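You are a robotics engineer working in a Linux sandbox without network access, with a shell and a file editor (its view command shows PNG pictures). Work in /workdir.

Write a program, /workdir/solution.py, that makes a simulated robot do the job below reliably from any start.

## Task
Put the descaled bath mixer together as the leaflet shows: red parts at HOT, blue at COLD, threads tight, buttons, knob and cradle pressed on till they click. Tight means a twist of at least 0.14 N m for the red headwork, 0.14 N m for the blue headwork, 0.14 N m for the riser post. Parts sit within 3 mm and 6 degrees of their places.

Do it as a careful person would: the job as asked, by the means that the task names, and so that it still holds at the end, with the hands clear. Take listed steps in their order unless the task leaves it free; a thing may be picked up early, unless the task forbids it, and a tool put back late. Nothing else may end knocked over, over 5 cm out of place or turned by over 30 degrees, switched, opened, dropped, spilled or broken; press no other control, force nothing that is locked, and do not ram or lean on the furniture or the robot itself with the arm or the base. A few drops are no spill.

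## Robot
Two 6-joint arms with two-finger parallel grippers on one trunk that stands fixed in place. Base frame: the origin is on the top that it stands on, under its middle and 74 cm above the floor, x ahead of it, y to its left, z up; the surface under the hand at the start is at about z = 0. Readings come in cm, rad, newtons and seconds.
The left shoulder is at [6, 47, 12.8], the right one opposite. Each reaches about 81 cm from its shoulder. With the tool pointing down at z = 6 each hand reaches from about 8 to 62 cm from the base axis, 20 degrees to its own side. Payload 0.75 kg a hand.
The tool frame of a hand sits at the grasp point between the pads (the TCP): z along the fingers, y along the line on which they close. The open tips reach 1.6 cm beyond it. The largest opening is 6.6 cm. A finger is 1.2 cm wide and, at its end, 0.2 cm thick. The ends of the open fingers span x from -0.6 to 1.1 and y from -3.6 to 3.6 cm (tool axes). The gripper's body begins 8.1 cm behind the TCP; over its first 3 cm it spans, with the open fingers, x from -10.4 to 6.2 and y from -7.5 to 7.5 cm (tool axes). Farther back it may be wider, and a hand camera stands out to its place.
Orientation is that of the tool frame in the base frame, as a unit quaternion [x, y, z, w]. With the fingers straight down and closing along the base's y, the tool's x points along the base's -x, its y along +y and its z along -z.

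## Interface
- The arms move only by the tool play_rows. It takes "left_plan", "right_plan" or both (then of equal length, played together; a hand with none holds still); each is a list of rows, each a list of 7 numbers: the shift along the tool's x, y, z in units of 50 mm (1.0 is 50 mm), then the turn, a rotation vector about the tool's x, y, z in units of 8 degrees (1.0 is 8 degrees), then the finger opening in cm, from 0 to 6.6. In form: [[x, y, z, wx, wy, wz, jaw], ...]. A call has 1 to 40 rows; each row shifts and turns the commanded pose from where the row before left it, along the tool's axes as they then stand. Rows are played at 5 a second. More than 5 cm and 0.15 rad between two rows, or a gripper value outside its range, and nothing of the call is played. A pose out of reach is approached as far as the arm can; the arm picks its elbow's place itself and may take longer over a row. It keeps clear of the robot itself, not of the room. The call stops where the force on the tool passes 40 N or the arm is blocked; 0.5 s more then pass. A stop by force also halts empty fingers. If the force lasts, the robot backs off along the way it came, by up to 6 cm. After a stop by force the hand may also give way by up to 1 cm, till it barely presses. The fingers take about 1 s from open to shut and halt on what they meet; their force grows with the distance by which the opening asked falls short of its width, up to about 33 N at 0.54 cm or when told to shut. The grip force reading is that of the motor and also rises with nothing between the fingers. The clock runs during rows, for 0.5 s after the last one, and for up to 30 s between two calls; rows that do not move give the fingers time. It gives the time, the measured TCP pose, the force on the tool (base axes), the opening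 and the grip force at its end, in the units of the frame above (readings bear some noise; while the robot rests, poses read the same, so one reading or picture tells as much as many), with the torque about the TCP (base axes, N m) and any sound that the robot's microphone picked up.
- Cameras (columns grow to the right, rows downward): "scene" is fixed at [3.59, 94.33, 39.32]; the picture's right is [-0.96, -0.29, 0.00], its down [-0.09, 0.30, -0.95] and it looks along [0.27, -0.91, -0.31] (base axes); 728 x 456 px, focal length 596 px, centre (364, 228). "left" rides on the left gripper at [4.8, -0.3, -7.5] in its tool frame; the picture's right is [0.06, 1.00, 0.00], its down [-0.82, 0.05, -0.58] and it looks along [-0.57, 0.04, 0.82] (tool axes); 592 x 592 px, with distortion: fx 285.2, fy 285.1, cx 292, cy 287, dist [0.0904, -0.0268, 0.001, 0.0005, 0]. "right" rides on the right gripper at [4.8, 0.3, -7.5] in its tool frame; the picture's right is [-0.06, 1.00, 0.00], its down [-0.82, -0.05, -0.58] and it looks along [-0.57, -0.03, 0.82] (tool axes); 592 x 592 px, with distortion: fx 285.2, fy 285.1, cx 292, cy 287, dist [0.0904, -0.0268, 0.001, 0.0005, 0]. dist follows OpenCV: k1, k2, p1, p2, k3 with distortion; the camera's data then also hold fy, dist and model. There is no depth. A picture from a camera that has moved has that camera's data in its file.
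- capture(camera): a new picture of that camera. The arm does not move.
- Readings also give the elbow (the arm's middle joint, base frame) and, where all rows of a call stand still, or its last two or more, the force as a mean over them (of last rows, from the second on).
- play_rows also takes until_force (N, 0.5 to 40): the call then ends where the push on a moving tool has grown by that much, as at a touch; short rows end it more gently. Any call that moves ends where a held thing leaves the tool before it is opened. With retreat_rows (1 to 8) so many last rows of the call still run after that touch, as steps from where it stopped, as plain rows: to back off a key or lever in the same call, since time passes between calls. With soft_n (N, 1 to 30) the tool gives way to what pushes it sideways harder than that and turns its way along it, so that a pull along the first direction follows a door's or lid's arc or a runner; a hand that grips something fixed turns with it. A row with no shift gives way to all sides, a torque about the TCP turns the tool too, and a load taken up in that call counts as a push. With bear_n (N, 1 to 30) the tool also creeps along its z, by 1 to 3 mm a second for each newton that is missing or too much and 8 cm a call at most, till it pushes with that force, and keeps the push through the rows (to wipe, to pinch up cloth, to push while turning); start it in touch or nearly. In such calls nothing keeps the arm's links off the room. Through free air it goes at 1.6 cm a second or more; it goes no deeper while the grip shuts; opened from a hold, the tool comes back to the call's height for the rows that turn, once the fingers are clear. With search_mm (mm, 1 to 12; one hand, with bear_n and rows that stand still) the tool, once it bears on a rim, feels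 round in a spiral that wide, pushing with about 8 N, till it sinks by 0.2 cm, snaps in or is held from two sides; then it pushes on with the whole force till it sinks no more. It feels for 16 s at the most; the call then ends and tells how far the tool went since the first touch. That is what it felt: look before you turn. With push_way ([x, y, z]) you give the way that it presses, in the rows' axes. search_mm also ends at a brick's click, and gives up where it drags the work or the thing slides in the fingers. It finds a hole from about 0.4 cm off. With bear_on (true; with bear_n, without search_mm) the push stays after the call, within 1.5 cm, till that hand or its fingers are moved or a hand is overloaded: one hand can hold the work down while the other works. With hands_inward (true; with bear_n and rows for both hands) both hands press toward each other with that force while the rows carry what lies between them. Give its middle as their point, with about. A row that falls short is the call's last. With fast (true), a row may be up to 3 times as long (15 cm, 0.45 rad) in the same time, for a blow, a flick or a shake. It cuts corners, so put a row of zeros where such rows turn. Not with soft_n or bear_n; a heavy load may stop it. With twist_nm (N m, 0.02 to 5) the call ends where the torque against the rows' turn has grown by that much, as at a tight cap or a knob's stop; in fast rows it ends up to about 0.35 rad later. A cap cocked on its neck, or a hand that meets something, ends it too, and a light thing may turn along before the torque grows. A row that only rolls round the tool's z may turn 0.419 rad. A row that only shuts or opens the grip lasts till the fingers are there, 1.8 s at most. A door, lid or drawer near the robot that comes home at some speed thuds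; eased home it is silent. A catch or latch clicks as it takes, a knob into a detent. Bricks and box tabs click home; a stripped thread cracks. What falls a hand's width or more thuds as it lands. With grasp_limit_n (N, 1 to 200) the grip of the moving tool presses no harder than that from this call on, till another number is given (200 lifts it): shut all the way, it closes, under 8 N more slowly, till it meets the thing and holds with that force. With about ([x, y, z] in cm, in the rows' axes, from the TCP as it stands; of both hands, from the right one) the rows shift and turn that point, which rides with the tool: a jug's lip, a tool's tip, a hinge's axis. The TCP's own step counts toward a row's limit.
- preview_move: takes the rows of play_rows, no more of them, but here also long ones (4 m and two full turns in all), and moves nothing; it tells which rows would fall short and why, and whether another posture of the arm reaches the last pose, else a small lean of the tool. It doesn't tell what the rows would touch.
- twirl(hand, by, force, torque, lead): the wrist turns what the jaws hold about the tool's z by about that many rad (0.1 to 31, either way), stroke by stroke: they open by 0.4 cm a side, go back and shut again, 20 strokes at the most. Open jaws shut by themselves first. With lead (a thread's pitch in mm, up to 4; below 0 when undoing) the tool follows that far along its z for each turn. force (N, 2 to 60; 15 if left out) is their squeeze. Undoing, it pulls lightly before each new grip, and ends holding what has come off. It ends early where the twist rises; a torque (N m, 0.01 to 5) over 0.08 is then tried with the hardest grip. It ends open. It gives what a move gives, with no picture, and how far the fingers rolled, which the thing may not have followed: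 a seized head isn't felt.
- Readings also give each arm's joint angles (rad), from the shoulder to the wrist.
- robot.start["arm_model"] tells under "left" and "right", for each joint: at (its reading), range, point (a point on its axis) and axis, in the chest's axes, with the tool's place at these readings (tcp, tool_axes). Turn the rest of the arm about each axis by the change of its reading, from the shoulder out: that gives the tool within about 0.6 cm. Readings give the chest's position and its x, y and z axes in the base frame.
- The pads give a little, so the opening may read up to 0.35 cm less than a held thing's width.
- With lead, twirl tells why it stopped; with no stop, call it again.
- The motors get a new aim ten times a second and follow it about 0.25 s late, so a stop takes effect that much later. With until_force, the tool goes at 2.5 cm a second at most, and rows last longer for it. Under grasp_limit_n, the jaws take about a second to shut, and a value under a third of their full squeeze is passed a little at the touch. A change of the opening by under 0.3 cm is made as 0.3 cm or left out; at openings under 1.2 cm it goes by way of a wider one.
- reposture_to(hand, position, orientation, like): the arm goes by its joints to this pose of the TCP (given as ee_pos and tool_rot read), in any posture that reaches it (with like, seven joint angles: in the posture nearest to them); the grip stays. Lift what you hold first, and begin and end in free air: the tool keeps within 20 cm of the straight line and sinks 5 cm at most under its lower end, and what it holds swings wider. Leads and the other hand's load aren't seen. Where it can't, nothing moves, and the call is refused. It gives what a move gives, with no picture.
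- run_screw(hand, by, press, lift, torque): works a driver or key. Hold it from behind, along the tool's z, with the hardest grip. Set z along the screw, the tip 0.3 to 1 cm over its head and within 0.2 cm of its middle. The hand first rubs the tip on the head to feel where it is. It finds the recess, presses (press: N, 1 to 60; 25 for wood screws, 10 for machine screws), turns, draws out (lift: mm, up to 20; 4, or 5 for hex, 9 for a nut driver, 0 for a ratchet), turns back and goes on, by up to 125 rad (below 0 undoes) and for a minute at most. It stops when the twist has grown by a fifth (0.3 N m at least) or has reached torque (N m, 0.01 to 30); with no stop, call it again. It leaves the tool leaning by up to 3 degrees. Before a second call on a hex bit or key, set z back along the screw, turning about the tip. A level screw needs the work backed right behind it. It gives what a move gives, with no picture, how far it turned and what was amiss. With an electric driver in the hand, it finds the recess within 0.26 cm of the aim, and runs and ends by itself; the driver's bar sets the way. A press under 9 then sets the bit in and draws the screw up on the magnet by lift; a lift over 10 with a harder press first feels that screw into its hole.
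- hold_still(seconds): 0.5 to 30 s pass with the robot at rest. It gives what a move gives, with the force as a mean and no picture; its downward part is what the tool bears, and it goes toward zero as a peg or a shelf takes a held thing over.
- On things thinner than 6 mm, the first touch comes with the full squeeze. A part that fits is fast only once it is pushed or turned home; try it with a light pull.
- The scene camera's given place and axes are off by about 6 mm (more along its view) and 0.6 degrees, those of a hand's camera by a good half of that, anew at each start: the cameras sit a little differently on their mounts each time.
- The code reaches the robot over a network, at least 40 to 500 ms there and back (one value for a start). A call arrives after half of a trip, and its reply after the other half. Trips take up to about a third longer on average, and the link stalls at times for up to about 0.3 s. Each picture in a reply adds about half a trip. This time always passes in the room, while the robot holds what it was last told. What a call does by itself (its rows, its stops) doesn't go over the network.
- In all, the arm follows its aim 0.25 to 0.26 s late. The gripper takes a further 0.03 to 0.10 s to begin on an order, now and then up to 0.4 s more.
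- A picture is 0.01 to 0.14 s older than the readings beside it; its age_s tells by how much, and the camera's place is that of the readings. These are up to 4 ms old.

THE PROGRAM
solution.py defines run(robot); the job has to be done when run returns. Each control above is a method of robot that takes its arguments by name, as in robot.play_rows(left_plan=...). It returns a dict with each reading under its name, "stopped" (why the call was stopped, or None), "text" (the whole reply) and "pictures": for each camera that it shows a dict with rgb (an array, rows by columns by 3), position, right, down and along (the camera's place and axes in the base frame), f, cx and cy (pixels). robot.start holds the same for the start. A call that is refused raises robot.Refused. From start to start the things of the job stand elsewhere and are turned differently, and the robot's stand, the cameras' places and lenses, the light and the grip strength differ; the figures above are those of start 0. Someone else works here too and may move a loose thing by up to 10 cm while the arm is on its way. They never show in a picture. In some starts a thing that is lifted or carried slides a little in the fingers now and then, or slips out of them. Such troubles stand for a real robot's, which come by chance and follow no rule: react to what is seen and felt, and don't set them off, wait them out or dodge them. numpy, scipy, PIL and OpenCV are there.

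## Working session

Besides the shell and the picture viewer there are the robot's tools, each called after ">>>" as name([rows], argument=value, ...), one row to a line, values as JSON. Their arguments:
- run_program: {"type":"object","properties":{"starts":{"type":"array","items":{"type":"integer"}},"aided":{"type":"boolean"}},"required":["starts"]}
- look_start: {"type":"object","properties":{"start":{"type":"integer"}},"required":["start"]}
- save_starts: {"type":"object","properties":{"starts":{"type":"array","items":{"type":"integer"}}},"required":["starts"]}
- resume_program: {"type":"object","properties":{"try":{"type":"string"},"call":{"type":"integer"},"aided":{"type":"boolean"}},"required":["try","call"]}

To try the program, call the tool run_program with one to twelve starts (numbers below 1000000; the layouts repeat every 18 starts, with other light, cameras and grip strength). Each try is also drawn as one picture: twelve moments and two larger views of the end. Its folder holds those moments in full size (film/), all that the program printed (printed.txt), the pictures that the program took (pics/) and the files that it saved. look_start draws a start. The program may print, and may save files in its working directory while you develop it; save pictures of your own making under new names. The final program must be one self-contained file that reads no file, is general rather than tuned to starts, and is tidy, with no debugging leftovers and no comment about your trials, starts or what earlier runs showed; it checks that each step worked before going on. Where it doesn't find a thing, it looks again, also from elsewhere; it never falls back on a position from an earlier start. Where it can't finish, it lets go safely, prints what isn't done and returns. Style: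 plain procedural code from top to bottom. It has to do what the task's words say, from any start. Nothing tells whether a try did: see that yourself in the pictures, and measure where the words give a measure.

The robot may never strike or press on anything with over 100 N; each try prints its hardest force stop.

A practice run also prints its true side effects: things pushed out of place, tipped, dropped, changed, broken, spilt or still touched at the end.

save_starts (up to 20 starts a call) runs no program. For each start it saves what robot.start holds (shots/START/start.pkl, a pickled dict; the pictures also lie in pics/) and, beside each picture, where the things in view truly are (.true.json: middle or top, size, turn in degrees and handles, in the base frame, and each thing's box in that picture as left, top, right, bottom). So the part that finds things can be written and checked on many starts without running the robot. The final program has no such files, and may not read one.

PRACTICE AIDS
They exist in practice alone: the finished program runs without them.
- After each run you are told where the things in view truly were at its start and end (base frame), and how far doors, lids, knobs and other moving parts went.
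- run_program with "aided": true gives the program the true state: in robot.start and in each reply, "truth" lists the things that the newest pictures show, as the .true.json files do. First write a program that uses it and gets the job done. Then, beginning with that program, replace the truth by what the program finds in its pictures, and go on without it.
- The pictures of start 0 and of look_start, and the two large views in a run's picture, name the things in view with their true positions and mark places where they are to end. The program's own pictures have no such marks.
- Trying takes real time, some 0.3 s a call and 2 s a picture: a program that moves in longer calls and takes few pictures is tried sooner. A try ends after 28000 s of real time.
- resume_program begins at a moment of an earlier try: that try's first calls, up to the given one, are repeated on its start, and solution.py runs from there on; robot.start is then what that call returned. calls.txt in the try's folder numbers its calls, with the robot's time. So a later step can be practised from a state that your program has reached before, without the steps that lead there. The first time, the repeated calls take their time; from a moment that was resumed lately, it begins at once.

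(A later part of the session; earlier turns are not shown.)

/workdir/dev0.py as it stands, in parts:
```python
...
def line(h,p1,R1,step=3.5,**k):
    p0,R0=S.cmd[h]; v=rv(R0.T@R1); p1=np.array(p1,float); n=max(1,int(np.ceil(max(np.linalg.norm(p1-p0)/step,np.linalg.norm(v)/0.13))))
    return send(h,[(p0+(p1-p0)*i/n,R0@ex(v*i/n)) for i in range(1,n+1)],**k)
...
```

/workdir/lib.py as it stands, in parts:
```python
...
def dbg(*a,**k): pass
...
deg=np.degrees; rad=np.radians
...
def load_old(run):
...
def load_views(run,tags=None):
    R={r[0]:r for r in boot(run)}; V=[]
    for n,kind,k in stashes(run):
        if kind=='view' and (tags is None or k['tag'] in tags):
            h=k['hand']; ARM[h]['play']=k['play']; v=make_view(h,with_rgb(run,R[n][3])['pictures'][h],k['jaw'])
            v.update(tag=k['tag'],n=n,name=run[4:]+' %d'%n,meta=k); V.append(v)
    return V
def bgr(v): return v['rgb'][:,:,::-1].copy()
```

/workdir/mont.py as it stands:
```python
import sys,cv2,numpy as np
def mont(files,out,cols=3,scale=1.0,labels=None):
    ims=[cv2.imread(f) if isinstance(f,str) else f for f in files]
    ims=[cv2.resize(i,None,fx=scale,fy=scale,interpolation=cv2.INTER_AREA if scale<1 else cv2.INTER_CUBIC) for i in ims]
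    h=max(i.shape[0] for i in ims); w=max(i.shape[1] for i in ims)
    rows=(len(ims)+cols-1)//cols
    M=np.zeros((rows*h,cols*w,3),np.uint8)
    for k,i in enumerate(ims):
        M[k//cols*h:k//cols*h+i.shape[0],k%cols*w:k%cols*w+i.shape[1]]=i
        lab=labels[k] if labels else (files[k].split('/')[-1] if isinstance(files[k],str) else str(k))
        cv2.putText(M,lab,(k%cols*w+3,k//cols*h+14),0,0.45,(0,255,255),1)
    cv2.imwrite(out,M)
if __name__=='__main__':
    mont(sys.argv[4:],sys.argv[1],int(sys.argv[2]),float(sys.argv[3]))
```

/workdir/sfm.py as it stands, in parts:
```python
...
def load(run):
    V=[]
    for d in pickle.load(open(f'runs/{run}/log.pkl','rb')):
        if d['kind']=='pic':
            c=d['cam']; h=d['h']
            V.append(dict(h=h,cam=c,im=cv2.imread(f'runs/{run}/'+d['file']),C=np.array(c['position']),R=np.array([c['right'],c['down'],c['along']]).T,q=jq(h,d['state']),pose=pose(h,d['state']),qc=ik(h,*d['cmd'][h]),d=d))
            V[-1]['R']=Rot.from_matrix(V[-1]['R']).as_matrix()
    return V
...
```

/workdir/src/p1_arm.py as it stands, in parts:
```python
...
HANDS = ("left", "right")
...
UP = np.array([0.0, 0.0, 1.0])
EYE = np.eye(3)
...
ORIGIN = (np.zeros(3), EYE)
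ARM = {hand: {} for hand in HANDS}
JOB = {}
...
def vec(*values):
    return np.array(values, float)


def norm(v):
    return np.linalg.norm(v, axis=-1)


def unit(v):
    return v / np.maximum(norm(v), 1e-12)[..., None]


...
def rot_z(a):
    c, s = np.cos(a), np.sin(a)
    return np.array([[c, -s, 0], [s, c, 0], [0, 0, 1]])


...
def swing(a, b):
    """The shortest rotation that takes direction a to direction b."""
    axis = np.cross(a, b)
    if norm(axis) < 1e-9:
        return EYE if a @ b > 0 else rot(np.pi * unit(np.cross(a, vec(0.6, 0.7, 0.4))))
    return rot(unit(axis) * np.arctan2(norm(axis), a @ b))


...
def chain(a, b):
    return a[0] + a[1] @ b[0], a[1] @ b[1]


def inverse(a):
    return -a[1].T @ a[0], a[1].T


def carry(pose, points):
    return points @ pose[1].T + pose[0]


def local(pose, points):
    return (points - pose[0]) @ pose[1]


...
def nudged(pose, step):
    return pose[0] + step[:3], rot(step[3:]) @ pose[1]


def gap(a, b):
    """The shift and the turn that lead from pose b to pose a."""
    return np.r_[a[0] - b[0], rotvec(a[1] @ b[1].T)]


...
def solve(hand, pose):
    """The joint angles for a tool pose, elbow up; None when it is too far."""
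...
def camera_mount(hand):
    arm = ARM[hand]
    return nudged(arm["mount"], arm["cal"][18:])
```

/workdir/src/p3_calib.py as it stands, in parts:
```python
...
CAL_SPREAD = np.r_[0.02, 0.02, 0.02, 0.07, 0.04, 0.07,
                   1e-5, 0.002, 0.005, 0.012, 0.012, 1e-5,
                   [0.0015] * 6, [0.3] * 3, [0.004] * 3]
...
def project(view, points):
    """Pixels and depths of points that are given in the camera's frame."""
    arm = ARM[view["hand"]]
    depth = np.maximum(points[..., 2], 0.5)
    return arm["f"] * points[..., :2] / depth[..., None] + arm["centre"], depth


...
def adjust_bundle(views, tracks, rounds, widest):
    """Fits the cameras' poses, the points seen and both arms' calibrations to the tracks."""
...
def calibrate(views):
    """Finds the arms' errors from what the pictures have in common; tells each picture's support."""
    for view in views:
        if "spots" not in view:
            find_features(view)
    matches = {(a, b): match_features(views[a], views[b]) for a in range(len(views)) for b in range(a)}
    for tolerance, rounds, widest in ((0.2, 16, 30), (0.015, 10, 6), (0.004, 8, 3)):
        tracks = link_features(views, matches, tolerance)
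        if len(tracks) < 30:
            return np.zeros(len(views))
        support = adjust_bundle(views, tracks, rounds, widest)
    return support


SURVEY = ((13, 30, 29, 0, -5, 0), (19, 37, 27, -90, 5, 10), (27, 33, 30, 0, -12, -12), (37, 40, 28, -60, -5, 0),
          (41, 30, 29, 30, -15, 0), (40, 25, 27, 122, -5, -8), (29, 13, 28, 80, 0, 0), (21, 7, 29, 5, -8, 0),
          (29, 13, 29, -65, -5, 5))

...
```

View /workdir/v/a.png

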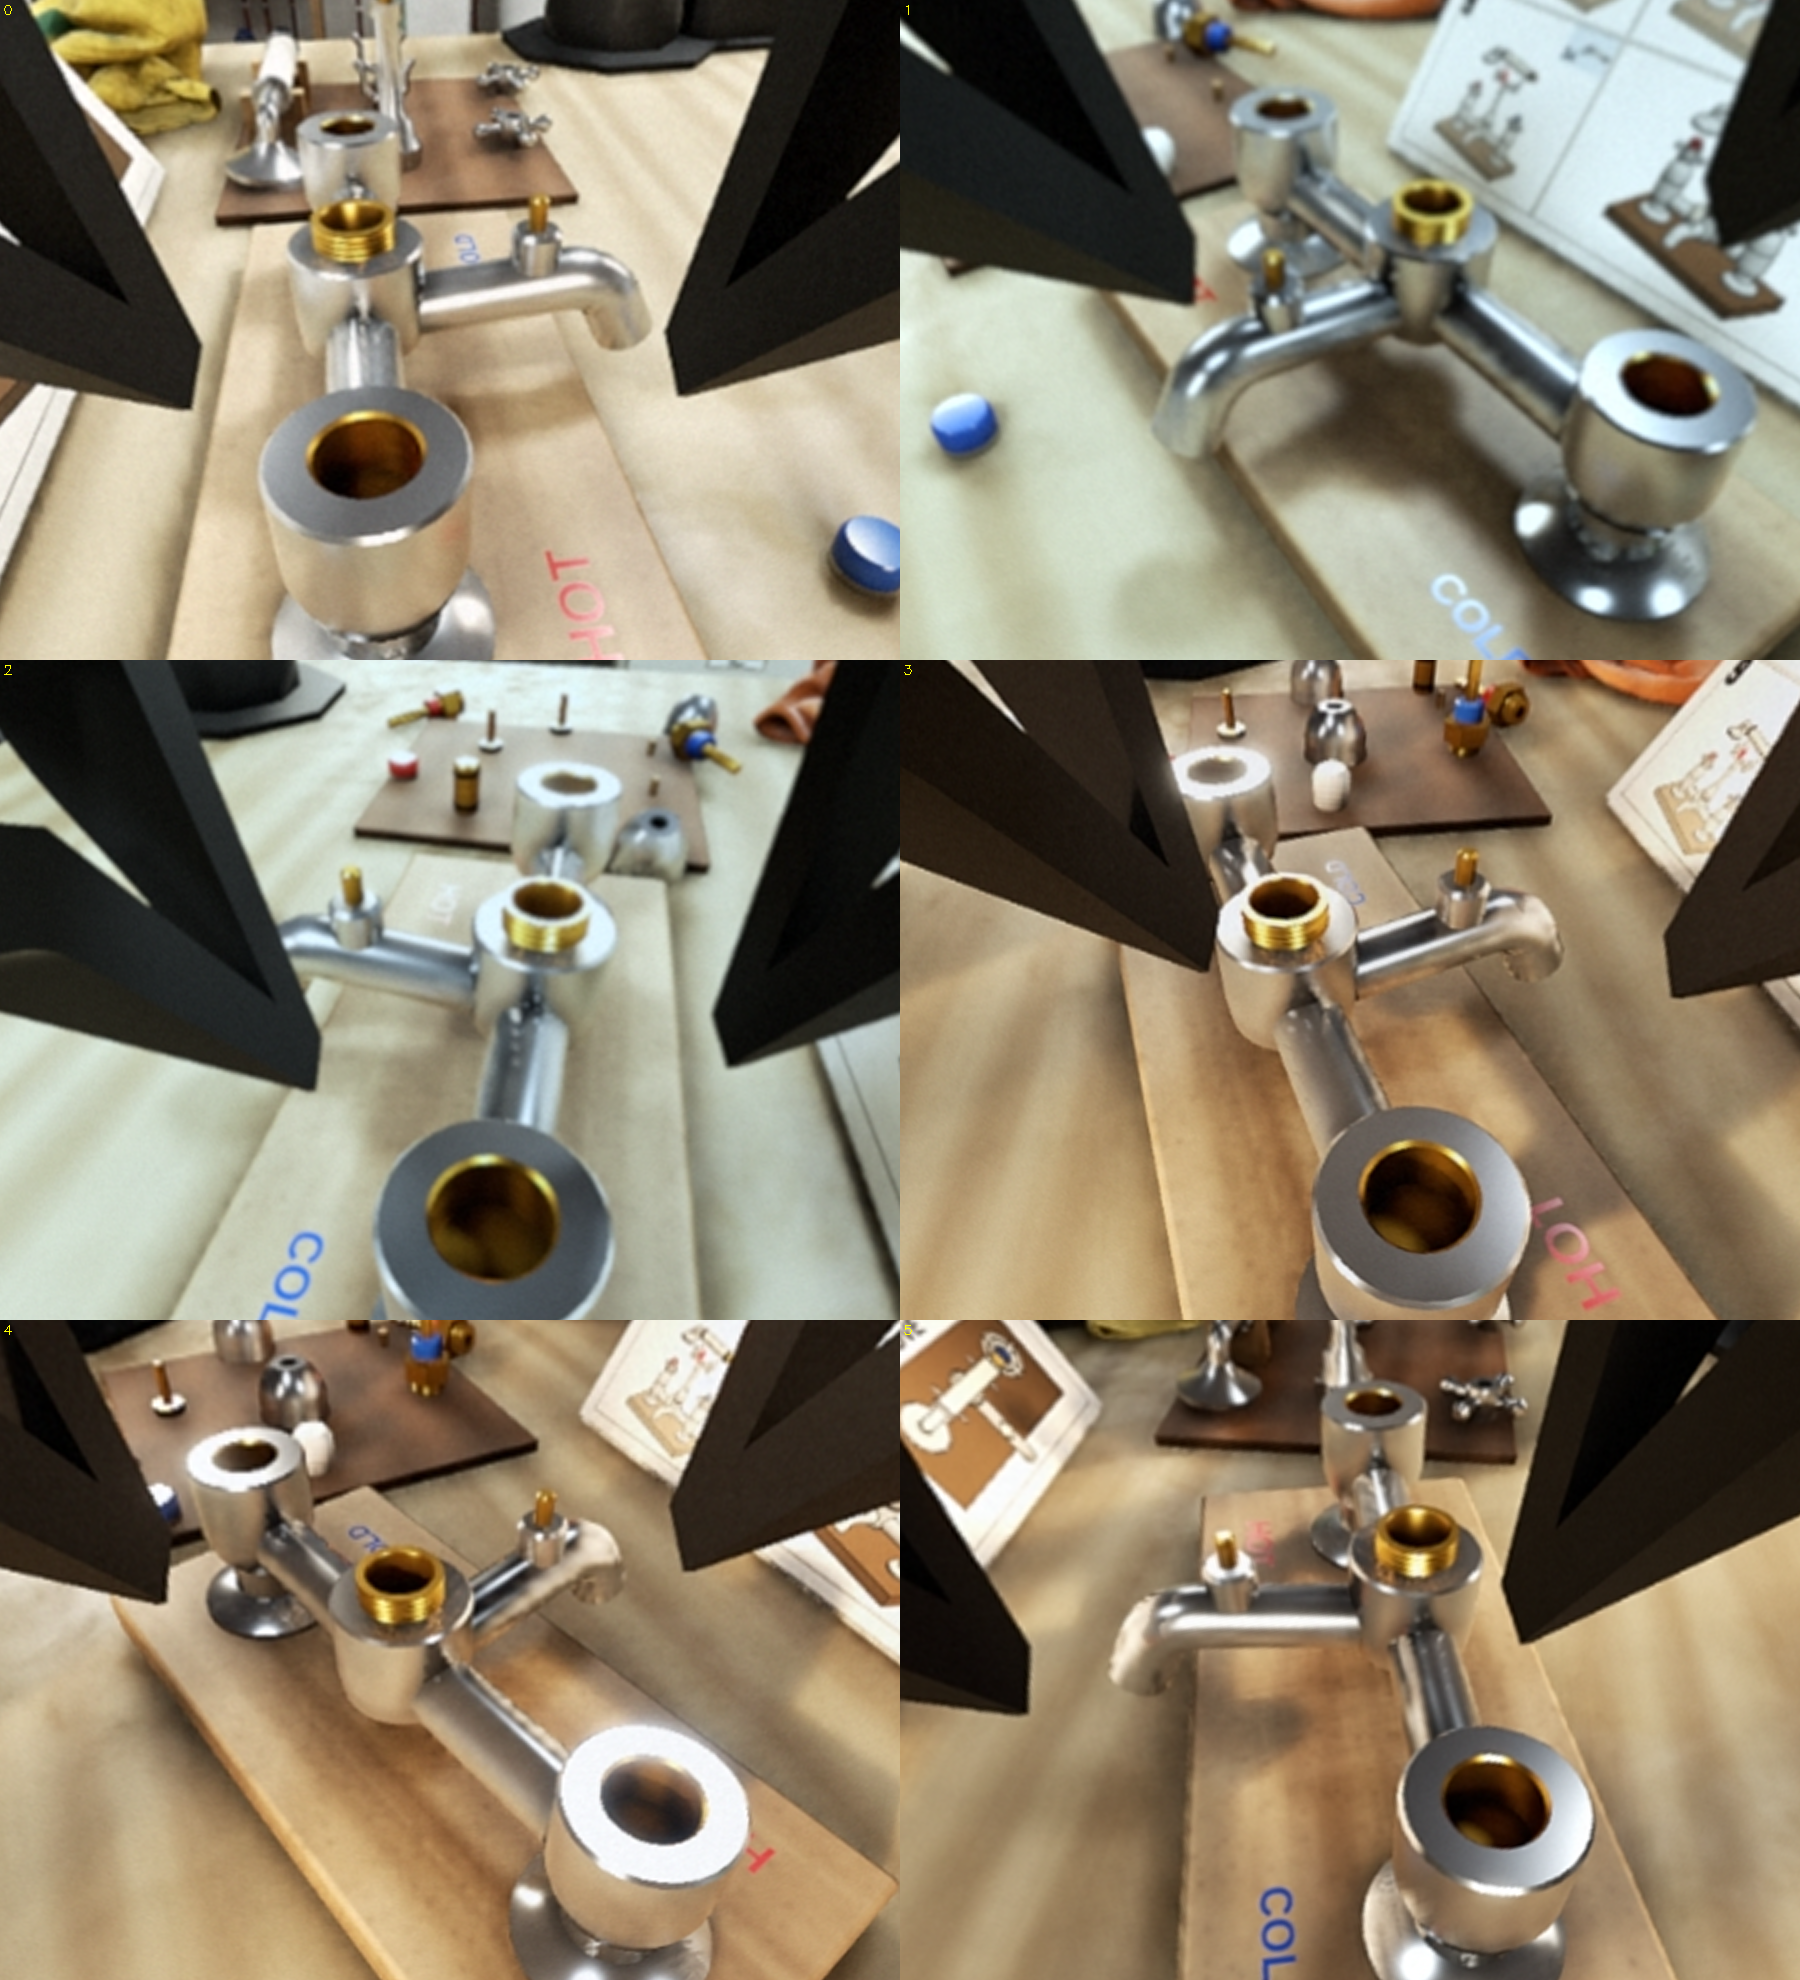

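View /workdir/start0/pics/000_scene.png

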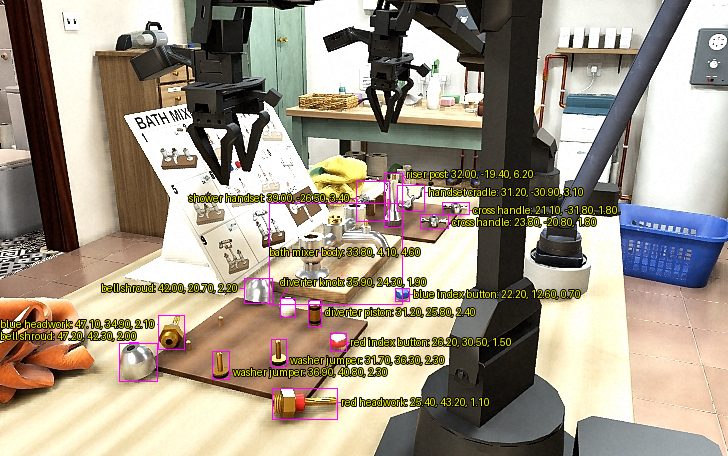

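```bash
cd /workdir && cat > src/p4_shapes.py <<'E'


# ---------------------------------------------------------------- shapes
# A shape is a mesh of small quads.  A profile runs from the bottom, up the outside and into the bore,
# as rows of radius, height and the stuff of the band that follows.

BRASS, CHROME, RED, BLUE, WHITE, BLACK, BORE, WOOD = range(8)


def circle(sides):
    turns = np.arange(sides) * 2 * np.pi / sides
    return np.c_[np.cos(turns), np.sin(turns)]


def polygon(corners, step):
    return np.vstack([np.linspace(a, b, int(norm(b - a) / step + 0.993), endpoint=False)
                      for a, b in zip(corners, np.roll(corners, -1, 0))])


def lathe(profile, pose=ORIGIN, outline=circle(24), step=0.4):
    rows = np.array([(*row, 0)[:3] for row in profile], float)
    size = vec(norm(outline).max(), 1)
    counts = (norm(np.diff(rows[:, :2], axis=0) * size) / step + 0.993).astype(int)
    fine = np.vstack([np.linspace(a, b, n, endpoint=False) for a, b, n in zip(rows, rows[1:], counts)] + [rows[-1]])
    stuff = np.repeat(rows[:-1, 2], counts).astype(int)
    grid = carry(pose, np.dstack([fine[:, None, :1] * outline, np.repeat(fine[:, 1:2], len(outline), 1)]))
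    beside = np.roll(grid, -1, 1)
    quads = np.stack([grid[:-1], beside[:-1], beside[1:], grid[1:]], 2).reshape(-1, 4, 3)
    faces = np.arange(len(quads)).reshape(len(stuff), -1)
    ends = np.vstack([np.stack(pair, 2).reshape(-1, 2, 3) for pair in ((grid[1:-1], beside[1:-1]), (grid[:-1], grid[1:]))])
    sides = np.vstack([np.stack(pair, 2).reshape(-1, 2) for pair in ((faces[:-1], faces[1:]), (np.roll(faces, 1, 1), faces))])
    normals = unit(np.cross(quads[:, 2] - quads[:, 0], quads[:, 3] - quads[:, 1]))
    stuff = np.repeat(stuff, len(outline))
    bent = (normals[sides[:, 0]] * normals[sides[:, 1]]).sum(1) < 0.72
    return {"quads": quads, "normals": normals, "stuff": stuff, "ends": ends, "sides": sides,
            "crisp": bent | (stuff[sides[:, 0]] != stuff[sides[:, 1]])}


def along(start, way):
    return vec(*start), swing(UP, unit(vec(*way)))


def tube(points, radius, sides=16):
    points = np.array(points, float)
    return [lathe([(radius, 0, CHROME), (radius, norm(b - a))], along(a, b - a), circle(sides))
            for a, b in zip(points, points[1:])]


def block(low, high, stuff, step):
    (x0, y0, z0), (x1, y1, z1) = low, high
    corners = np.array([(1, 1), (-1, 1), (-1, -1), (1, -1)]) * vec(x1 - x0, y1 - y0) / 2
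    return lathe([(0, z0, stuff), (1, z0, stuff), (1, z1, stuff), (0, z1)], (vec(x0 + x1, y0 + y1, 0) / 2, EYE),
                 polygon(corners, step), 20 if stuff == WOOD else 2 * step)


def moved(shape, pose):
    return dict(shape, quads=carry(pose, shape["quads"]), ends=carry(pose, shape["ends"]),
                normals=shape["normals"] @ pose[1].T)


def joined(*shapes):
    firsts = np.cumsum([0] + [len(shape["quads"]) for shape in shapes])
    whole = {key: np.concatenate([shape[key] for shape in shapes]) for key in ("quads", "normals", "stuff", "ends", "crisp")}
    whole["sides"] = np.vstack([shape["sides"] + first for shape, first in zip(shapes, firsts)])
    whole["centres"] = whole["quads"].mean(1)
    return whole


def copies(shapes, count):
    return [moved(shape, (np.zeros(3), rot_z(2 * np.pi * k / count))) for k in range(count) for shape in shapes]


def jumper_shape():
    return joined(lathe([(0, 0, BLACK), (0.9, 0, BLACK), (0.9, 0.3, BRASS), (0.9, 0.5, BRASS), (0.3, 0.5, BRASS),
                         (0.3, 2.9, BRASS), (0.2, 3.0, BRASS), (0, 3.0)]))


def piston_shape():
    return joined(lathe([(0, 0, BRASS), (0.65, 0, BRASS), (0.8, 0.15, BRASS), (0.8, 0.45, BLACK), (0.8, 0.8, BRASS),
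                         (0.8, 2.4, BLACK), (0.8, 2.75, BRASS), (0.8, 3.05, BRASS), (0.65, 3.2, BRASS), (0, 3.2)]))


def headwork_shape(colour):
    return joined(
        lathe([(0.38, 0.5, BORE), (0.38, 0, BRASS), (0.98, 0, BRASS), (0.98, 0.8)]),
        lathe([(0.6, 0.8, BRASS), (1.5, 0.8, BRASS), (1.5, 2.0, BRASS), (0.6, 2.0)], (np.zeros(3), rot_z(np.pi / 2)),
              polygon(circle(6), 0.3)),
        lathe([(0.9, 2.0, BRASS), (0.9, 2.3, colour), (0.88, 3.2, colour), (0.4, 3.2, BRASS), (0.4, 6.7, BRASS),
               (0.3, 6.8, BRASS), (0, 6.8)]))


def shroud_shape():
    return joined(lathe([(1.0, 2.7, BORE), (1.85, 1.3, BORE), (1.9, 0, CHROME), (2.05, 0, CHROME), (2.0, 0.9, CHROME),
                         (1.9, 1.7, CHROME), (1.55, 2.5, CHROME), (1.0, 3.1, CHROME), (0.5, 3.1, BLACK), (0.5, 2.8, BLACK),
                         (0, 2.8)]))


def handle_shape():
    spoke = lathe([(0.38, 0.9, CHROME), (0.34, 1.8, CHROME), (0.52, 2.35, CHROME), (0.52, 2.55, CHROME), (0.28, 2.8, CHROME),
                   (0, 2.8)], along((0, 0, 1.3), (1, 0, 0)), circle(12))
    hub = lathe([(0, 0.5, BLACK), (0.46, 0.5, BLACK), (0.46, 0, CHROME), (1.0, 0, CHROME), (1.0, 1.8, CHROME),
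                 (0.95, 2.0, CHROME), (0.46, 2.0, BLACK), (0.46, 1.5, BLACK), (0, 1.5)])
    return joined(hub, *copies([spoke], 4))


def button_shape(colour):
    return joined(lathe([(0, 0.5, BORE), (0.45, 0.5, BORE), (0.45, 0, CHROME), (1.05, 0, CHROME), (1.05, 0.45, colour),
                         (1.05, 1.15, colour), (0.9, 1.4, colour), (0, 1.4)]))


def knob_shape():
    return joined(lathe([(0, 0.8, BORE), (0.35, 0.8, BORE), (0.35, 0, WHITE), (1.0, 0, WHITE), (1.05, 1.8, WHITE),
                         (0.8, 2.2, WHITE), (0, 2.2)]))


def riser_shape():
    return joined(lathe([(0, 0.9, BORE), (1.3, 0.9, BORE), (1.3, 0, CHROME), (1.78, 0, CHROME), (1.78, 1.2, CHROME),
                         (1.5, 1.35, CHROME), (1.35, 2.1, CHROME), (0.8, 3.2, CHROME), (0.65, 4.0, CHROME), (0.62, 8.3, CHROME),
                         (0.8, 8.8, CHROME), (0.8, 9.5, CHROME), (0.38, 9.5, BRASS), (0.38, 10.6, BRASS), (0.28, 10.7, BRASS),
                         (0, 10.7)]))


def cradle_shape():
    prong = [(0, 1.8), (0.8, 1.8), (1.5, 2.4), (1.55, 3.4), (2.0, 4.5)]
    forks = [piece for side in (-1, 1) for piece in tube([(3.8, side * y, z) for y, z in prong], 0.28, 10)]
    hub = lathe([(0.42, 0.5, BORE), (0.42, 0, CHROME), (0.8, 0, CHROME), (0.8, 1.85, CHROME), (0.65, 2.0, CHROME), (0, 2.0)])
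    return joined(hub, *copies(forks + [block((0.6, -0.45, 1.6), (3.6, 0.45, 2.0), CHROME, 0.3)], 2))


def handset_shape():
    """The grip lies along x, and the head hangs at its -x end."""
    grip = lathe([(0.7, -7.6, CHROME), (0.7, -5.6, CHROME), (1.3, -5.6, CHROME), (1.3, -5.0, WHITE), (1.15, -5.0, WHITE),
                  (1.15, 6.0, CHROME), (1.3, 6.0, CHROME), (1.3, 6.6, CHROME), (0.8, 6.6, BRASS), (0.8, 8.2, BRASS), (0, 8.2)],
                 along((0, 0, 0), (1, 0, 0)))
    head = lathe([(0, -3.4, CHROME), (2.6, -3.4, CHROME), (2.6, -3.1, CHROME), (1.4, -2.2, CHROME), (0.7, -1.5, CHROME),
                  (0.7, -1.1)], (vec(-9.1, 0, 0), EYE))
    return joined(grip, head, *tube([(-7.6, 0, 0), (-8.6, 0, -0.35), (-9.1, 0, -1.1)], 0.7))


def mixer_shape():
    """COLD is at +x and the spout points to -y."""
    port = lathe([(2.3, 2.0, CHROME), (1.2, 2.9, CHROME), (1.2, 4.3, CHROME), (1.9, 5.2, CHROME), (2.0, 8.3, CHROME),
                  (1.9, 8.4, CHROME), (1.08, 8.4, BORE), (1.05, 6.5, BORE), (0, 6.5)], (vec(9.0, 0, 0), EYE))
    centre = lathe([(1.2, 4.4, CHROME), (1.8, 5.2, CHROME), (1.95, 8.3, CHROME), (1.85, 8.4, CHROME), (1.2, 8.4, BRASS),
                    (1.2, 9.25, BRASS), (0.9, 9.25, BORE), (0.9, 7.5, BORE), (0, 7.5)])
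    pin = lathe([(0.7, 7.0, CHROME), (0.7, 8.1, CHROME), (0.3, 8.1, BRASS), (0.3, 9.1, BRASS), (0, 9.1)],
                (vec(0, -5.7, 0), EYE), circle(16))
    spout = tube([(0, -1.8, 6.0), (0, -7.0, 6.6), (0, -8.3, 6.0), (0, -8.9, 4.6)], 0.95)
    board = block((-13.5, -8.1, 0), (13.5, 4.8, 2.0), WOOD, 1.0)
    return joined(centre, pin, board, *spout, *copies([port] + tube([(1.8, 0, 6.0), (7.1, 0, 6.0)], 1.1), 2))
E
cat > src/p5_fit.py <<'E'


# ---------------------------------------------------------------- fitting shapes to pictures

FINGER_HULLS = (((0.85, -0.05, 1.65), (-0.25, -0.05, 1.65), (0.85, 0.25, 1.65), (1.8, 0.1, -4.4), (1.8, 2.1, -4.4),
                 (-3.4, 0.35, -7), (-3.4, 2.7, -7)),
                ((1.8, 0.1, -4.4), (3.1, 0.4, -6), (3.1, 2.7, -6), (1.8, 2.5, -4.4), (-3.4, 0.4, -7), (-3.4, 2.7, -7),
                 (2.8, 0.4, -7.5), (2.8, 2.7, -7.5)))


def on_finger(points, side, opening):
    return (np.array(points, float) + vec(0, opening / 2, 0)) * vec(1, side, 1)


def clear_pixels(view):
    """Where the picture shows the room, not the hand's own fingers."""
    if "clear" not in view:
        hidden = np.uint8(~ARM[view["hand"]]["inside"])
        for hull in FINGER_HULLS:
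            for side in (-1, 1):
                pixels = project(view, local(camera_mount(view["hand"]), on_finger(hull, side, view["jaw"])))[0]
                cv2.fillConvexPoly(hidden, cv2.convexHull(np.int32(pixels.round())), 1)
        view["clear"] = cv2.dilate(hidden, np.ones((5, 5), np.uint8)) == 0
    return view["clear"]


def pick(image, pixels):
    """The image's values at these pixels; zero outside it."""
    x, y = np.moveaxis(np.int32(pixels + 0.5), -1, 0)
    inside = (x >= 0) & (y >= 0) & (x < image.shape[1]) & (y < image.shape[0])
    values = image[y * inside, x * inside]
    values[~inside] = 0
    return values


def draw(view, shape, pose):
    """For each pixel, one more than the number of the quad seen there; and which quads face the camera."""
    seen = chain(inverse(view["camera"]), pose)
    pixels, depth = project(view, carry(seen, shape["quads"]))
    sightlines = shape["centres"] - inverse(seen)[0]
    front = (sightlines * shape["normals"]).sum(1) < 0
    order = np.flatnonzero(front & (shape["stuff"] != WOOD) & (depth.min(1) > 1))
    order = order[np.argsort(-depth[order].mean(1))]
    image = np.zeros(view["rgb"].shape[:2], np.uint16)
    for number, corners in zip(order.tolist(), np.int32(pixels[order] * 16)):
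        cv2.fillConvexPoly(image, corners, number + 1, shift=4)
    return image, front, np.r_[1e3, depth.mean(1)]


def outline_points(view, shape, pose):
    """The shape's visible edges: their numbers, middles in the picture, normals there and lengths."""
    image, front, depths = draw(view, shape, pose)
    one, two = front[shape["sides"]].T
    edges = np.flatnonzero((one != two) | (shape["crisp"] & one))
    ends, depth = project(view, local(view["camera"], carry(pose, shape["ends"][edges])))
    middle, way = ends.mean(1), ends[:, 1] - ends[:, 0]
    across = unit(way[:, ::-1] * vec(1, -1))
    cover = np.max([depths[pick(image, middle + k * across)] for k in (-1, 0, 1)], 0)
    good = (depth.min(1) > 2) & (depth.mean(1) < cover + 0.3) & (norm(way) > 0.7)
    for k in (-2, 2):
        good &= pick(clear_pixels(view), middle + k * across)
    return edges[good], middle[good], across[good], norm(way)[good]


def edge_peaks(rgb, middles, across, reach):
    """Searches across each edge; gives the offsets of the steps in colour there, and how clear they are."""
    offsets = np.arange(-reach - 1, reach + 1.1, 0.5)
    beside = across[:, ::-1] * vec(1, -1)
    lines = [middles[:, None] + offsets[:, None] * across[:, None] + k * beside[:, None] for k in (-1.5, 0, 1.5)]
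    lines = [cv2.remap(rgb, np.float32(line), None, cv2.INTER_CUBIC).astype(np.float32) for line in lines]
    mean = cv2.blur(sum(lines) / 3, (3, 1))
    step = norm(mean[:, 2:] - mean[:, :-2]) - norm(lines[2] - lines[0])[:, 1:-1] / 6
    step /= 5 + 0.06 * mean[:, 1:-1].mean(2)
    left, mid, right = step[:, :-2], step[:, 1:-1], step[:, 2:]
    clear = np.where((mid > left) & (mid >= right) & (mid > 0), mid ** 2 / (1 + mid ** 2), 0)
    where = offsets[2:-2] + 0.25 * (right - left) / np.maximum(2 * mid - left - right, 1e-6)
    best = np.argsort(-clear, 1)[:, :3 + int(reach / 2)]
    return np.take_along_axis(where, best, 1), np.take_along_axis(clear, best, 1)


def pixel_slopes(view, points, across):
    """How fast points move across their edges in the picture as they move in the base frame."""
    C, R = view["camera"]
    p = local(view["camera"], points)
    slopes = np.c_[across, -(across * p[:, :2]).sum(1) / p[:, 2]] / p[:, 2:]
    return ARM[view["hand"]]["f"] * slopes @ R.T


def weigh_peaks(where, clear, expected, width):
    """For each edge: how far its peaks lie from where it is expected, and how much to trust that."""
    miss = where - expected[:, None]
    share = clear * np.exp(-0.5 * (miss / width[:, None]) ** 2)
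    total = share.sum(1)
    return (share * miss).sum(1) / (total + 1e-9), total / (total + 0.25)


def fit(shape, pose, views, spread, reaches=(0.3, 0.12), prior=None, shake=0.04):
    """Moves a shape onto the edges in the pictures.

    spread is how far (shift, turn) it may well lie from the prior pose, reaches how far each pass searches,
    shake how far each picture may be off by itself.  Gives the pose, the share of its edges that were found,
    and the pose's covariance.
    """
    prior = pose if prior is None else prior
    firmness = np.diag(np.array(spread, float) ** -2) if np.ndim(spread) == 1 else np.linalg.inv(spread)
    for reach in reaches:
        found = []
        for view in views:
            edges, middles, across, lengths = outline_points(view, shape, pose)
            if len(edges) < 8:
                continue
            points = carry(pose, shape["ends"][edges].mean(1))
            slopes = pixel_slopes(view, points, across)
            scale = norm(slopes)
            peaks = edge_peaks(view["rgb"], middles, across, int(np.clip(1.6 * reach * np.median(scale), 3, 30)))
            found.append((np.c_[slopes, np.cross(points - pose[0], slopes)], scale, np.minimum(lengths, 8) / 8, *peaks))
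        if not found:
            return pose, 0.0, np.linalg.inv(firmness)
        step, own = np.zeros(6), np.zeros((len(found), 3))
        for shrink in np.geomspace(0.7, 0.25, 7):
            H, g, hit, keep = firmness.copy(), firmness @ (gap(prior, pose) - step), 0, []
            for (J, scale, size, where, clear), shift in zip(found, own):
                width = np.maximum(shrink * reach * scale, 0.7)
                miss, trust = weigh_peaks(where, clear, J @ step + J[:, :3] @ shift, width)
                weighted = J.T * size * trust / (0.5 * width.mean()) ** 2
                Hv, gv = weighted @ J, weighted @ (miss + J[:, :3] @ shift)
                give = np.linalg.inv(Hv[:3, :3] + EYE / shake ** 2)
                H += Hv - Hv[:, :3] @ give @ Hv[:3]
                g += gv - Hv[:, :3] @ give @ gv[:3]
                hit += size @ trust
                keep.append((give, Hv[:3], gv[:3]))
            change = np.linalg.solve(H, g)
            step += change
            own = [give @ (gv - Hv @ change) for give, Hv, gv in keep]
        pose = nudged(pose, step)
    return pose, hit / sum(item[2].sum() for item in found), np.linalg.inv(H)
E
cat >> lib.py <<'E'
import json
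def truth(s):
    out=[]
    for f in glob.glob(f'/workdir/shots/{int(s)%18}/pics/*.true.json'):
        d=json.load(open(f)); d=d['things'] if isinstance(d,dict) else d
        for t in d:
            if not any(t['name']==o['name'] and t.get('centre')==o.get('centre') for o in out): out.append(t)
    return out
def overlay(v,shape,pose,out=400,pad=1.25,col=(0,255,0),more=()):
    u=project(v,local(v['camera'],carry(pose,shape['centres'])))[0]; c=(u.min(0)+u.max(0))/2; h=min(np.ptp(u,axis=0).max()*pad/2+4,330); s=out/2/h
    M=np.array([[s,0,out/2-s*c[0]],[0,s,out/2-s*c[1]]]); im=cv2.warpAffine(bgr(v),M,(out,out),flags=cv2.INTER_CUBIC)
    for sh,po,cl in [(shape,pose,col)]+list(more):
        e,m,a,l=outline_points(v,sh,po)
        for p in m@M[:,:2].T+M[:,2]: cv2.circle(im,tuple(np.int32(p*16).tolist()),14,cl,-1,cv2.LINE_AA,4)
    return im
E
cat > t_fing2.py <<'E'
from lib import *
D=[]
for s in (0,1,2,3,5,7,9,11):
    run='007_start%d'%s; V=load_views(run); S=[v for v in V if v['tag']=='survey']
    sup=calibrate(S); print(s,sup.min(),[ARM[h]['cal'][18:21].round(2) for h in HANDS],flush=True)
    for k,h in enumerate(HANDS):
        med=np.median([v['rgb'] for v in S if v['hand']==h],0).astype(np.uint8)
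        ims=[(med,6.59)]+[(v['rgb'],v['jaw']) for v in V if v['tag']=='jaw' and v['hand']==h and 1<v['jaw']<6]
        D.append(dict(run=run,hand=h,ims=ims,mount=ARM[h]['mount'],cal=ARM[h]['cal'][18:],cov=JOB['cal_cov'][24*k+18:24*k+24,24*k+18:24*k+24],f=ARM[h]['f'],centre=ARM[h]['centre']))
pickle.dump(D,open('fing.pkl','wb'))
ims=[]
for v in [v for v in V if v['tag']=='jaw'][:4]:
    im=(255*(bgr(v)/255.)**.6).astype(np.uint8); im[~clear_pixels(v),2]+=50; ims.append(im)
mont(ims,'v/a.png',4,0.7)
E
python3 t_fing2.py
```

```text
0 63 [array([-0.56,  0.  ,  0.28]), array([ 0.11,  0.1 , -0.07])]
1 50 [array([-0.17, -0.28,  0.08]), array([-0.15,  0.23, -0.19])]
2 72 [array([0.13, 0.26, 0.2 ]), array([0.01, 0.11, 0.24])]
3 68 [array([ 0.01, -0.07,  0.01]), array([-0.16,  0.03, -0.07])]
5 50 [array([ 0.32, -0.  , -0.1 ]), array([ 0.36, -0.09, -0.09])]
7 59 [array([ 0.07, -0.05,  0.02]), array([-0.1 , -0.21, -0.22])]
9 67 [array([ 0.32,  0.19, -0.07]), array([ 0.33, -0.09, -0.22])]
11 64 [array([0.2 , 0.42, 0.01]), array([-0.36, -0.04, -0.39])]
```

View /workdir/v/a.png

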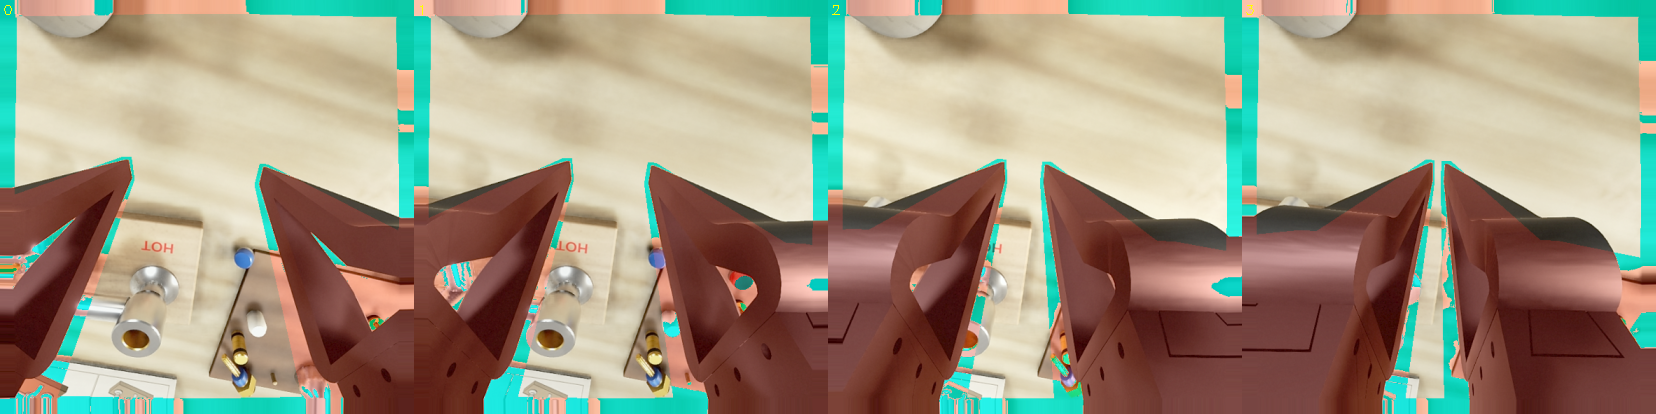

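```bash
cd /workdir && cat > t_fing3.py <<'E'
from lib import *
from scipy.optimize import least_squares
D=pickle.load(open('fing.pkl','rb'))
def pts(p):
    x1,y1,x2,a1,b1,a2,b2=p
    P1,P1i,P2,Q1,Q2=vec(x1,y1,1.6),vec(x1,0,1.6),vec(x2,0,1.6),vec(a1,b1,-2),vec(a2,b2,-4.5)
    L=[(P1,Q1,np.linspace(0.04,0.8,14)),(P2,Q2,np.linspace(0.06,1,20)),(P1i,P2,np.linspace(0.2,0.8,6)),(P1,P1i,np.array([0.5]))]
    return np.vstack([a+(b-a)*t[:,None] for a,b,t in L]),np.vstack([np.tile(unit(b-a),(len(t),1)) for a,b,t in L]),np.concatenate([[k]*len(l[2]) for k,l in enumerate(L)])
def proj(d,m,P): 
    y=local(nudged(d['mount'],m),P); return d['f']*y[:,:2]/y[:,2:]+d['centre']
p=vec(0.8,0.2,-0.2,1.55,1.4,-2.4,0.45); M=np.array([d['cal'] for d in D])
for reach in (16,8,4,3):
    obs=[]
    P,W,kind=pts(p)
    for i,d in enumerate(D):
        for im,jaw in d['ims']:
            for s in(-1,1):
                A=on_finger(P,s,jaw); u=proj(d,M[i],A); t=unit(proj(d,M[i],A+0.01*W*vec(1,s,1))-u); n=t[:,::-1]*vec(1,-1)
                w,c=edge_peaks(np.maximum(im,60),u,n,reach); ok=(c[:,0]>0.7)&(u[:,0]>30)&(u[:,0]<560)&(c[:,1]<0.6)
                obs.append((i,s,jaw,u+n*w[:,:1],n,ok))
    def res(x,show=False):
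        P=pts(x[:7])[0]; M=x[7:].reshape(-1,6); r=[]
        for i,s,jaw,u,n,ok in obs: r.append((((proj(D[i],M[i],on_finger(P,s,jaw))-u)*n).sum(1)*ok))
        if show: return np.array(r)
        r=np.concatenate(r)/0.4; r=r/(1+(r/3)**2)**.25
        return np.r_[r,np.concatenate([np.linalg.solve(np.linalg.cholesky(d['cov']),m-d['cal']) for d,m in zip(D,M)])]
    o=least_squares(res,np.r_[p,M.ravel()],x_scale=np.r_[[.1]*7,np.tile([.1,.1,.1,.003,.003,.003],len(D))],max_nfev=12); p=o.x[:7]; M=o.x[7:].reshape(-1,6)
    r=res(o.x,True); ok=np.array([q[5] for q in obs])
    print(reach,p.round(3),[(round(ok[:,kind==k].mean(),2),round(np.sqrt((r[:,kind==k]**2).sum()/ok[:,kind==k].sum()),2)) for k in range(4)])
for d,m in zip(D,M): print(d['run'],d['hand'],m[:3],deg(m[3:]),' diff',m[:3]-d['cal'][:3],deg(m[3:]-d['cal'][3:]))
print(M.mean(0),M.std(0)); print(r[:,kind==0].mean(0)); print(r[:,kind==1].mean(0))
E
python3 t_fing3.py
```

```text
16 [ 0.83  0.15 -0.16  1.57  1.61 -2.3   0.57] [(np.float64(0.82), np.float64(0.15)), (np.float64(0.65), np.float64(0.42)), (np.float64(0.72), np.float64(0.2)), (np.float64(0.7), np.float64(0.22))]
8 [ 0.83  0.15 -0.16  1.57  1.66 -2.31  0.58] [(np.float64(0.88), np.float64(0.14)), (np.float64(0.81), np.float64(0.38)), (np.float64(0.86), np.float64(0.19)), (np.float64(0.82), np.float64(0.19))]
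4 [ 0.83  0.15 -0.16  1.57  1.66 -2.31  0.58] [(np.float64(0.91), np.float64(0.13)), (np.float64(0.87), np.float64(0.25)), (np.float64(0.9), np.float64(0.18)), (np.float64(0.85), np.float64(0.18))]
3 [ 0.83  0.15 -0.16  1.57  1.66 -2.31  0.58] [(np.float64(0.92), np.float64(0.15)), (np.float64(0.89), np.float64(0.16)), (np.float64(0.9), np.float64(0.18)), (np.float64(0.85), np.float64(0.18))]
007_start0 left [-0.5  -0.05  0.42] [ 0.11 -0.14 -0.1 ]  diff [ 0.05 -0.05  0.14] [-0.07 -0.13 -0.08]
007_start0 right [ 0.15  0.04 -0.21] [-0.15  0.13  0.18]  diff [ 0.03 -0.06 -0.14] [ 0.   -0.02  0.2 ]
007_start1 left [-0.22 -0.32  0.44] [ 0.04 -0.17 -0.15]  diff [-0.05 -0.03  0.36] [-0.06  0.03 -0.17]
007_start1 right [-0.21  0.25 -0.04] [ 0.02 -0.02  0.1 ]  diff [-0.06  0.02  0.15] [0.04 0.05 0.11]
007_start2 left [0.07 0.27 0.45] [-0.08 -0.08  0.09]  diff [-0.06  0.01  0.24] [-0.09 -0.01  0.1 ]
007_start2 right [-0.01  0.11  0.32] [ 0.12 -0.18  0.09]  diff [-0.02  0.01  0.07] [-0.01  0.    0.1 ]
007_start3 left [ 0.01 -0.08  0.11] [ 0.15 -0.05  0.01]  diff [ 0.01 -0.01  0.1 ] [-0.05 -0.    0.01]
007_start3 right [-0.16  0.03 -0.21] [-0.14 -0.01 -0.  ]  diff [ 0.    0.   -0.13] [ 0.04 -0.    0.01]
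007_start5 left [ 0.32 -0.07  0.11] [-0.38  0.07 -0.35]  diff [-0.01 -0.07  0.21] [-0.07 -0.02 -0.35]
007_start5 right [ 0.38 -0.08 -0.18] [-0.23  0.02  0.24]  diff [ 0.03  0.   -0.1 ] [0.01 0.   0.22]
007_start7 left [ 0.06 -0.08 -0.06] [-0.05  0.15 -0.04]  diff [-0.01 -0.03 -0.08] [-0.08  0.   -0.04]
007_start7 right [-0.08 -0.23 -0.39] [-0.11  0.12  0.11]  diff [ 0.02 -0.02 -0.17] [0.02 0.01 0.1 ]
007_start9 left [ 0.32  0.16 -0.11] [-0.13  0.13 -0.38]  diff [ 0.   -0.03 -0.04] [-0.06  0.   -0.37]
007_start9 right [ 0.38 -0.1  -0.28] [-0.11 -0.07  0.05]  diff [ 0.04 -0.02 -0.06] [0.02 0.02 0.04]
007_start11 left [0.21 0.37 0.03] [-0.27 -0.13  0.1 ]  diff [ 0.01 -0.05  0.01] [-0.13  0.01  0.12]
007_start11 right [-0.39 -0.04 -0.36] [ 0.34 -0.33  0.14]  diff [-0.03  0.01  0.03] [0.13 0.1  0.17]
[ 0.02  0.01  0.   -0.   -0.    0.  ] [0.26 0.18 0.27 0.   0.   0.  ]
[ 0.02  0.01  0.01  0.03  0.04  0.02  0.01 -0.    0.01  0.02  0.03  0.    0.01  0.  ]
[ 0.04  0.03  0.03 -0.01  0.   -0.03 -0.01  0.02  0.03  0.   -0.   -0.03 -0.   -0.04  0.   -0.03 -0.03  0.   -0.04 -0.04]
```

```bash
cd /workdir && python3 - <<'E'
s=open('src/p5_fit.py').read()
a=s.index('FINGER_HULLS'); b=s.index('def on_finger')
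s=s[:a]+'''FINGER_EDGES = (((0.83, 0.15, 1.6), (1.57, 1.66, -2.0), 14), ((-0.16, 0, 1.6), (-2.31, 0.58, -4.5), 20),
                ((0.83, 0, 1.6), (-0.16, 0, 1.6), 6))
FINGER_HULLS = (((0.83, 0, 1.6), (-0.16, 0, 1.6), (0.83, 0.15, 1.6), (2.1, 0.57, -4.4), (2.1, 2.66, -4.4),
                 (-3.2, 0.8, -7), (-3.2, 2.7, -7)),
                ((2.1, 0.57, -4.4), (2.1, 2.7, -4.4), (3.1, 0.7, -5.3), (3.1, 2.7, -5.3), (2.8, 0.7, -7.5), (2.8, 2.9, -7.5),
                 (-3.2, 0.8, -7), (-3.2, 2.9, -7), (-3.2, 0.3, -8.1), (-3.2, 2.9, -8.1)))


'''+s[b:]
s+='''

def sight_fingers(hand, views):
    """Finds where the camera sits on its hand from the outline of the open fingers."""
    arm = ARM[hand]
    rgb = np.maximum(np.median([view["rgb"] for view in views], 0), 60).astype(np.uint8)
    ends = np.vstack([np.stack([line[1:-2], line[2:-1]], 1) for line in (np.linspace(a, b, n + 3) for a, b, n in FINGER_EDGES)])
    ends = np.vstack([on_finger(ends, side, views[0]["jaw"]) for side in (-1, 1)])
    value, firmness = arm["cal"][18:], np.diag(CAL_SPREAD[18:] ** -2)
    for reach in (20, 10, 5, 3):
        view = {"hand": hand, "camera": nudged(arm["mount"], value)}
        pixels = project(view, local(view["camera"], ends))[0]
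        across = unit((pixels[:, 1] - pixels[:, 0])[:, ::-1] * vec(1, -1))
        where, clear = edge_peaks(rgb, pixels.mean(1), across, reach)
        clear *= (clear > 0.6) & pick(arm["inside"], pixels.mean(1))[:, None]
        slopes = -pixel_slopes(view, ends.mean(1), across)
        J, step = np.c_[slopes, np.cross(ends.mean(1) - view["camera"][0], slopes)], np.zeros(6)
        for width in np.geomspace(0.6 * reach, 0.25 * reach, 4):
            miss, trust = weigh_peaks(where, clear, J @ step, np.full(len(J), width))
            H = J.T * trust @ J / (0.7 * width) ** 2
            step += np.linalg.solve(H + firmness, J.T @ (trust * miss) / (0.7 * width) ** 2 - firmness @ (value + step))
        value = value + step
    if trust.mean() > 0.35:
        arm["mount_seen"] = value, H + firmness
    dbg("fingers", hand, value[:3], np.degrees(value[3:]), trust.mean())  #DEV
'''
open('src/p5_fit.py','w').write(s)
s=open('src/p3_calib.py').read()
s=s.replace('''        support = adjust_bundle(views, tracks, rounds, widest)
    return support''','''        support = adjust_bundle(views, tracks, rounds, widest)
        for hand in HANDS:
            if "mount_seen" not in ARM[hand]:
                sight_fingers(hand, [view for view in views if view["hand"] == hand])
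    for view in views:
        del view["clear"]
    return support''')
open('src/p3_calib.py','w').write(s)
s=open('lib.py').read()
s+='''
def load_any(run,fresh=False):
    """calibrated views of any run (cached)"""
    old=int(run[:3])<7
    V=load_old(run) if old else load_views(run,['survey'])
    f=f'/workdir/runs/{run}/cal2.pkl'
    if fresh or not os.path.exists(f):
        calibrate(V); pickle.dump(({h:ARM[h]['cal'] for h in HANDS},[v['camera'] for v in V]),open(f,'wb'))
    cal,cams=pickle.load(open(f,'rb'))
    for h in HANDS: ARM[h]['cal']=cal[h]
    for v,c in zip(V,cams): v['camera']=c
    return V
'''
open('lib.py','w').write(s)
E
cat > t_c.py <<'E'
from lib import *
import lib
lib.dbg=lambda *a,**k: print(*a)
for run in sys.argv[1:]:
    V=load_any(run,True); print(run,np.sqrt(np.diag(lib.JOB['cal_cov']))[:6]*57.3,flush=True)
E
(python3 t_c.py 005_start0 005_start2 005_start11 007_start{0,1,2,3} > a.txt &  python3 t_c.py 006_start1 006_start14 007_start{5,7,9,11} > b.txt; wait); cat a.txt b.txt
```

```text
fingers left [-0.48 -0.06  0.42] [ 0.01 -0.31 -0.14] 0.7963129013169691
fingers right [ 0.15  0.05 -0.19] [-0.07  0.09  0.2 ] 0.7955458536028142
005_start0 [0.05 0.16 0.48 0.06 0.09 0.09]
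fingers left [0.07 0.25 0.44] [-0.21 -0.1   0.04] 0.7944851838271463
fingers right [0.   0.11 0.31] [ 0.09 -0.23  0.09] 0.7947213201240537
005_start2 [0.05 0.15 0.44 0.06 0.08 0.09]
fingers left [0.23 0.36 0.02] [-0.34 -0.21  0.06] 0.7962374703183727
fingers right [-0.38 -0.04 -0.37] [ 0.31 -0.37  0.1 ] 0.796444252390145
005_start11 [0.05 0.15 0.49 0.06 0.09 0.1 ]
fingers left [-0.48 -0.06  0.42] [ 0.06 -0.33 -0.13] 0.7942915631985825
fingers right [ 0.17  0.05 -0.22] [-0.1   0.01  0.18] 0.7919404279133591
007_start0 [0.07 0.16 0.72 0.07 0.21 0.1 ]
fingers left [-0.21 -0.32  0.42] [ 0.01 -0.18 -0.17] 0.7934081593674719
fingers right [-0.2   0.27 -0.06] [ 0.08 -0.04  0.12] 0.7531347078495759
007_start1 [0.08 0.17 0.71 0.07 0.22 0.11]
fingers left [0.07 0.24 0.45] [-0.23 -0.1  -0.02] 0.763896127409706
fingers right [-0.01  0.11  0.32] [ 0.1  -0.22  0.08] 0.7778120031779074
007_start2 [0.08 0.15 0.71 0.07 0.21 0.1 ]
fingers left [ 0.03 -0.1   0.1 ] [ 0.07 -0.12 -0.04] 0.7959897906816635
fingers right [-0.14  0.05 -0.22] [-0.04 -0.1   0.05] 0.7948626171831684
007_start3 [0.08 0.17 0.71 0.07 0.22 0.11]
fingers left [-0.21 -0.31  0.4 ] [ 0.06 -0.16 -0.12] 0.7933175843519441
fingers right [-0.2   0.26 -0.08] [ 0.04 -0.03  0.11] 0.7714066894291409
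006_start1 [0.06 0.15 0.27 0.03 0.13 0.06]
fingers left [ 0.38  0.33 -0.75] [-0.1  -0.2   0.01] 0.7964138258841282
fingers right [ 0.32 -0.07 -0.6 ] [-0.14  0.17  0.23] 0.790891834691476
006_start14 [0.05 0.13 0.24 0.03 0.12 0.07]
fingers left [ 0.33 -0.07  0.1 ] [-0.41 -0.02 -0.35] 0.7909626576749998
fingers right [ 0.4  -0.08 -0.2 ] [-0.18 -0.03  0.25] 0.7962229385802303
007_start5 [0.08 0.17 0.71 0.07 0.21 0.11]
fingers left [ 0.09 -0.09 -0.07] [-0.1   0.02 -0.08] 0.7942110314922821
fingers right [-0.06 -0.22 -0.4 ] [-0.04  0.02  0.15] 0.7821325369809198
007_start7 [0.08 0.17 0.72 0.07 0.21 0.11]
fingers left [ 0.33  0.15 -0.11] [-0.2   0.09 -0.38] 0.7944639429411066
fingers right [ 0.38 -0.1  -0.28] [-0.07 -0.04  0.08] 0.7956034275943462
007_start9 [0.08 0.16 0.72 0.07 0.21 0.11]
fingers left [0.22 0.36 0.03] [-0.32 -0.2   0.07] 0.7969171294782004
fingers right [-0.39 -0.04 -0.37] [ 0.34 -0.36  0.11] 0.7950488317687086
007_start11 [0.08 0.17 0.72 0.07 0.21 0.11]
```

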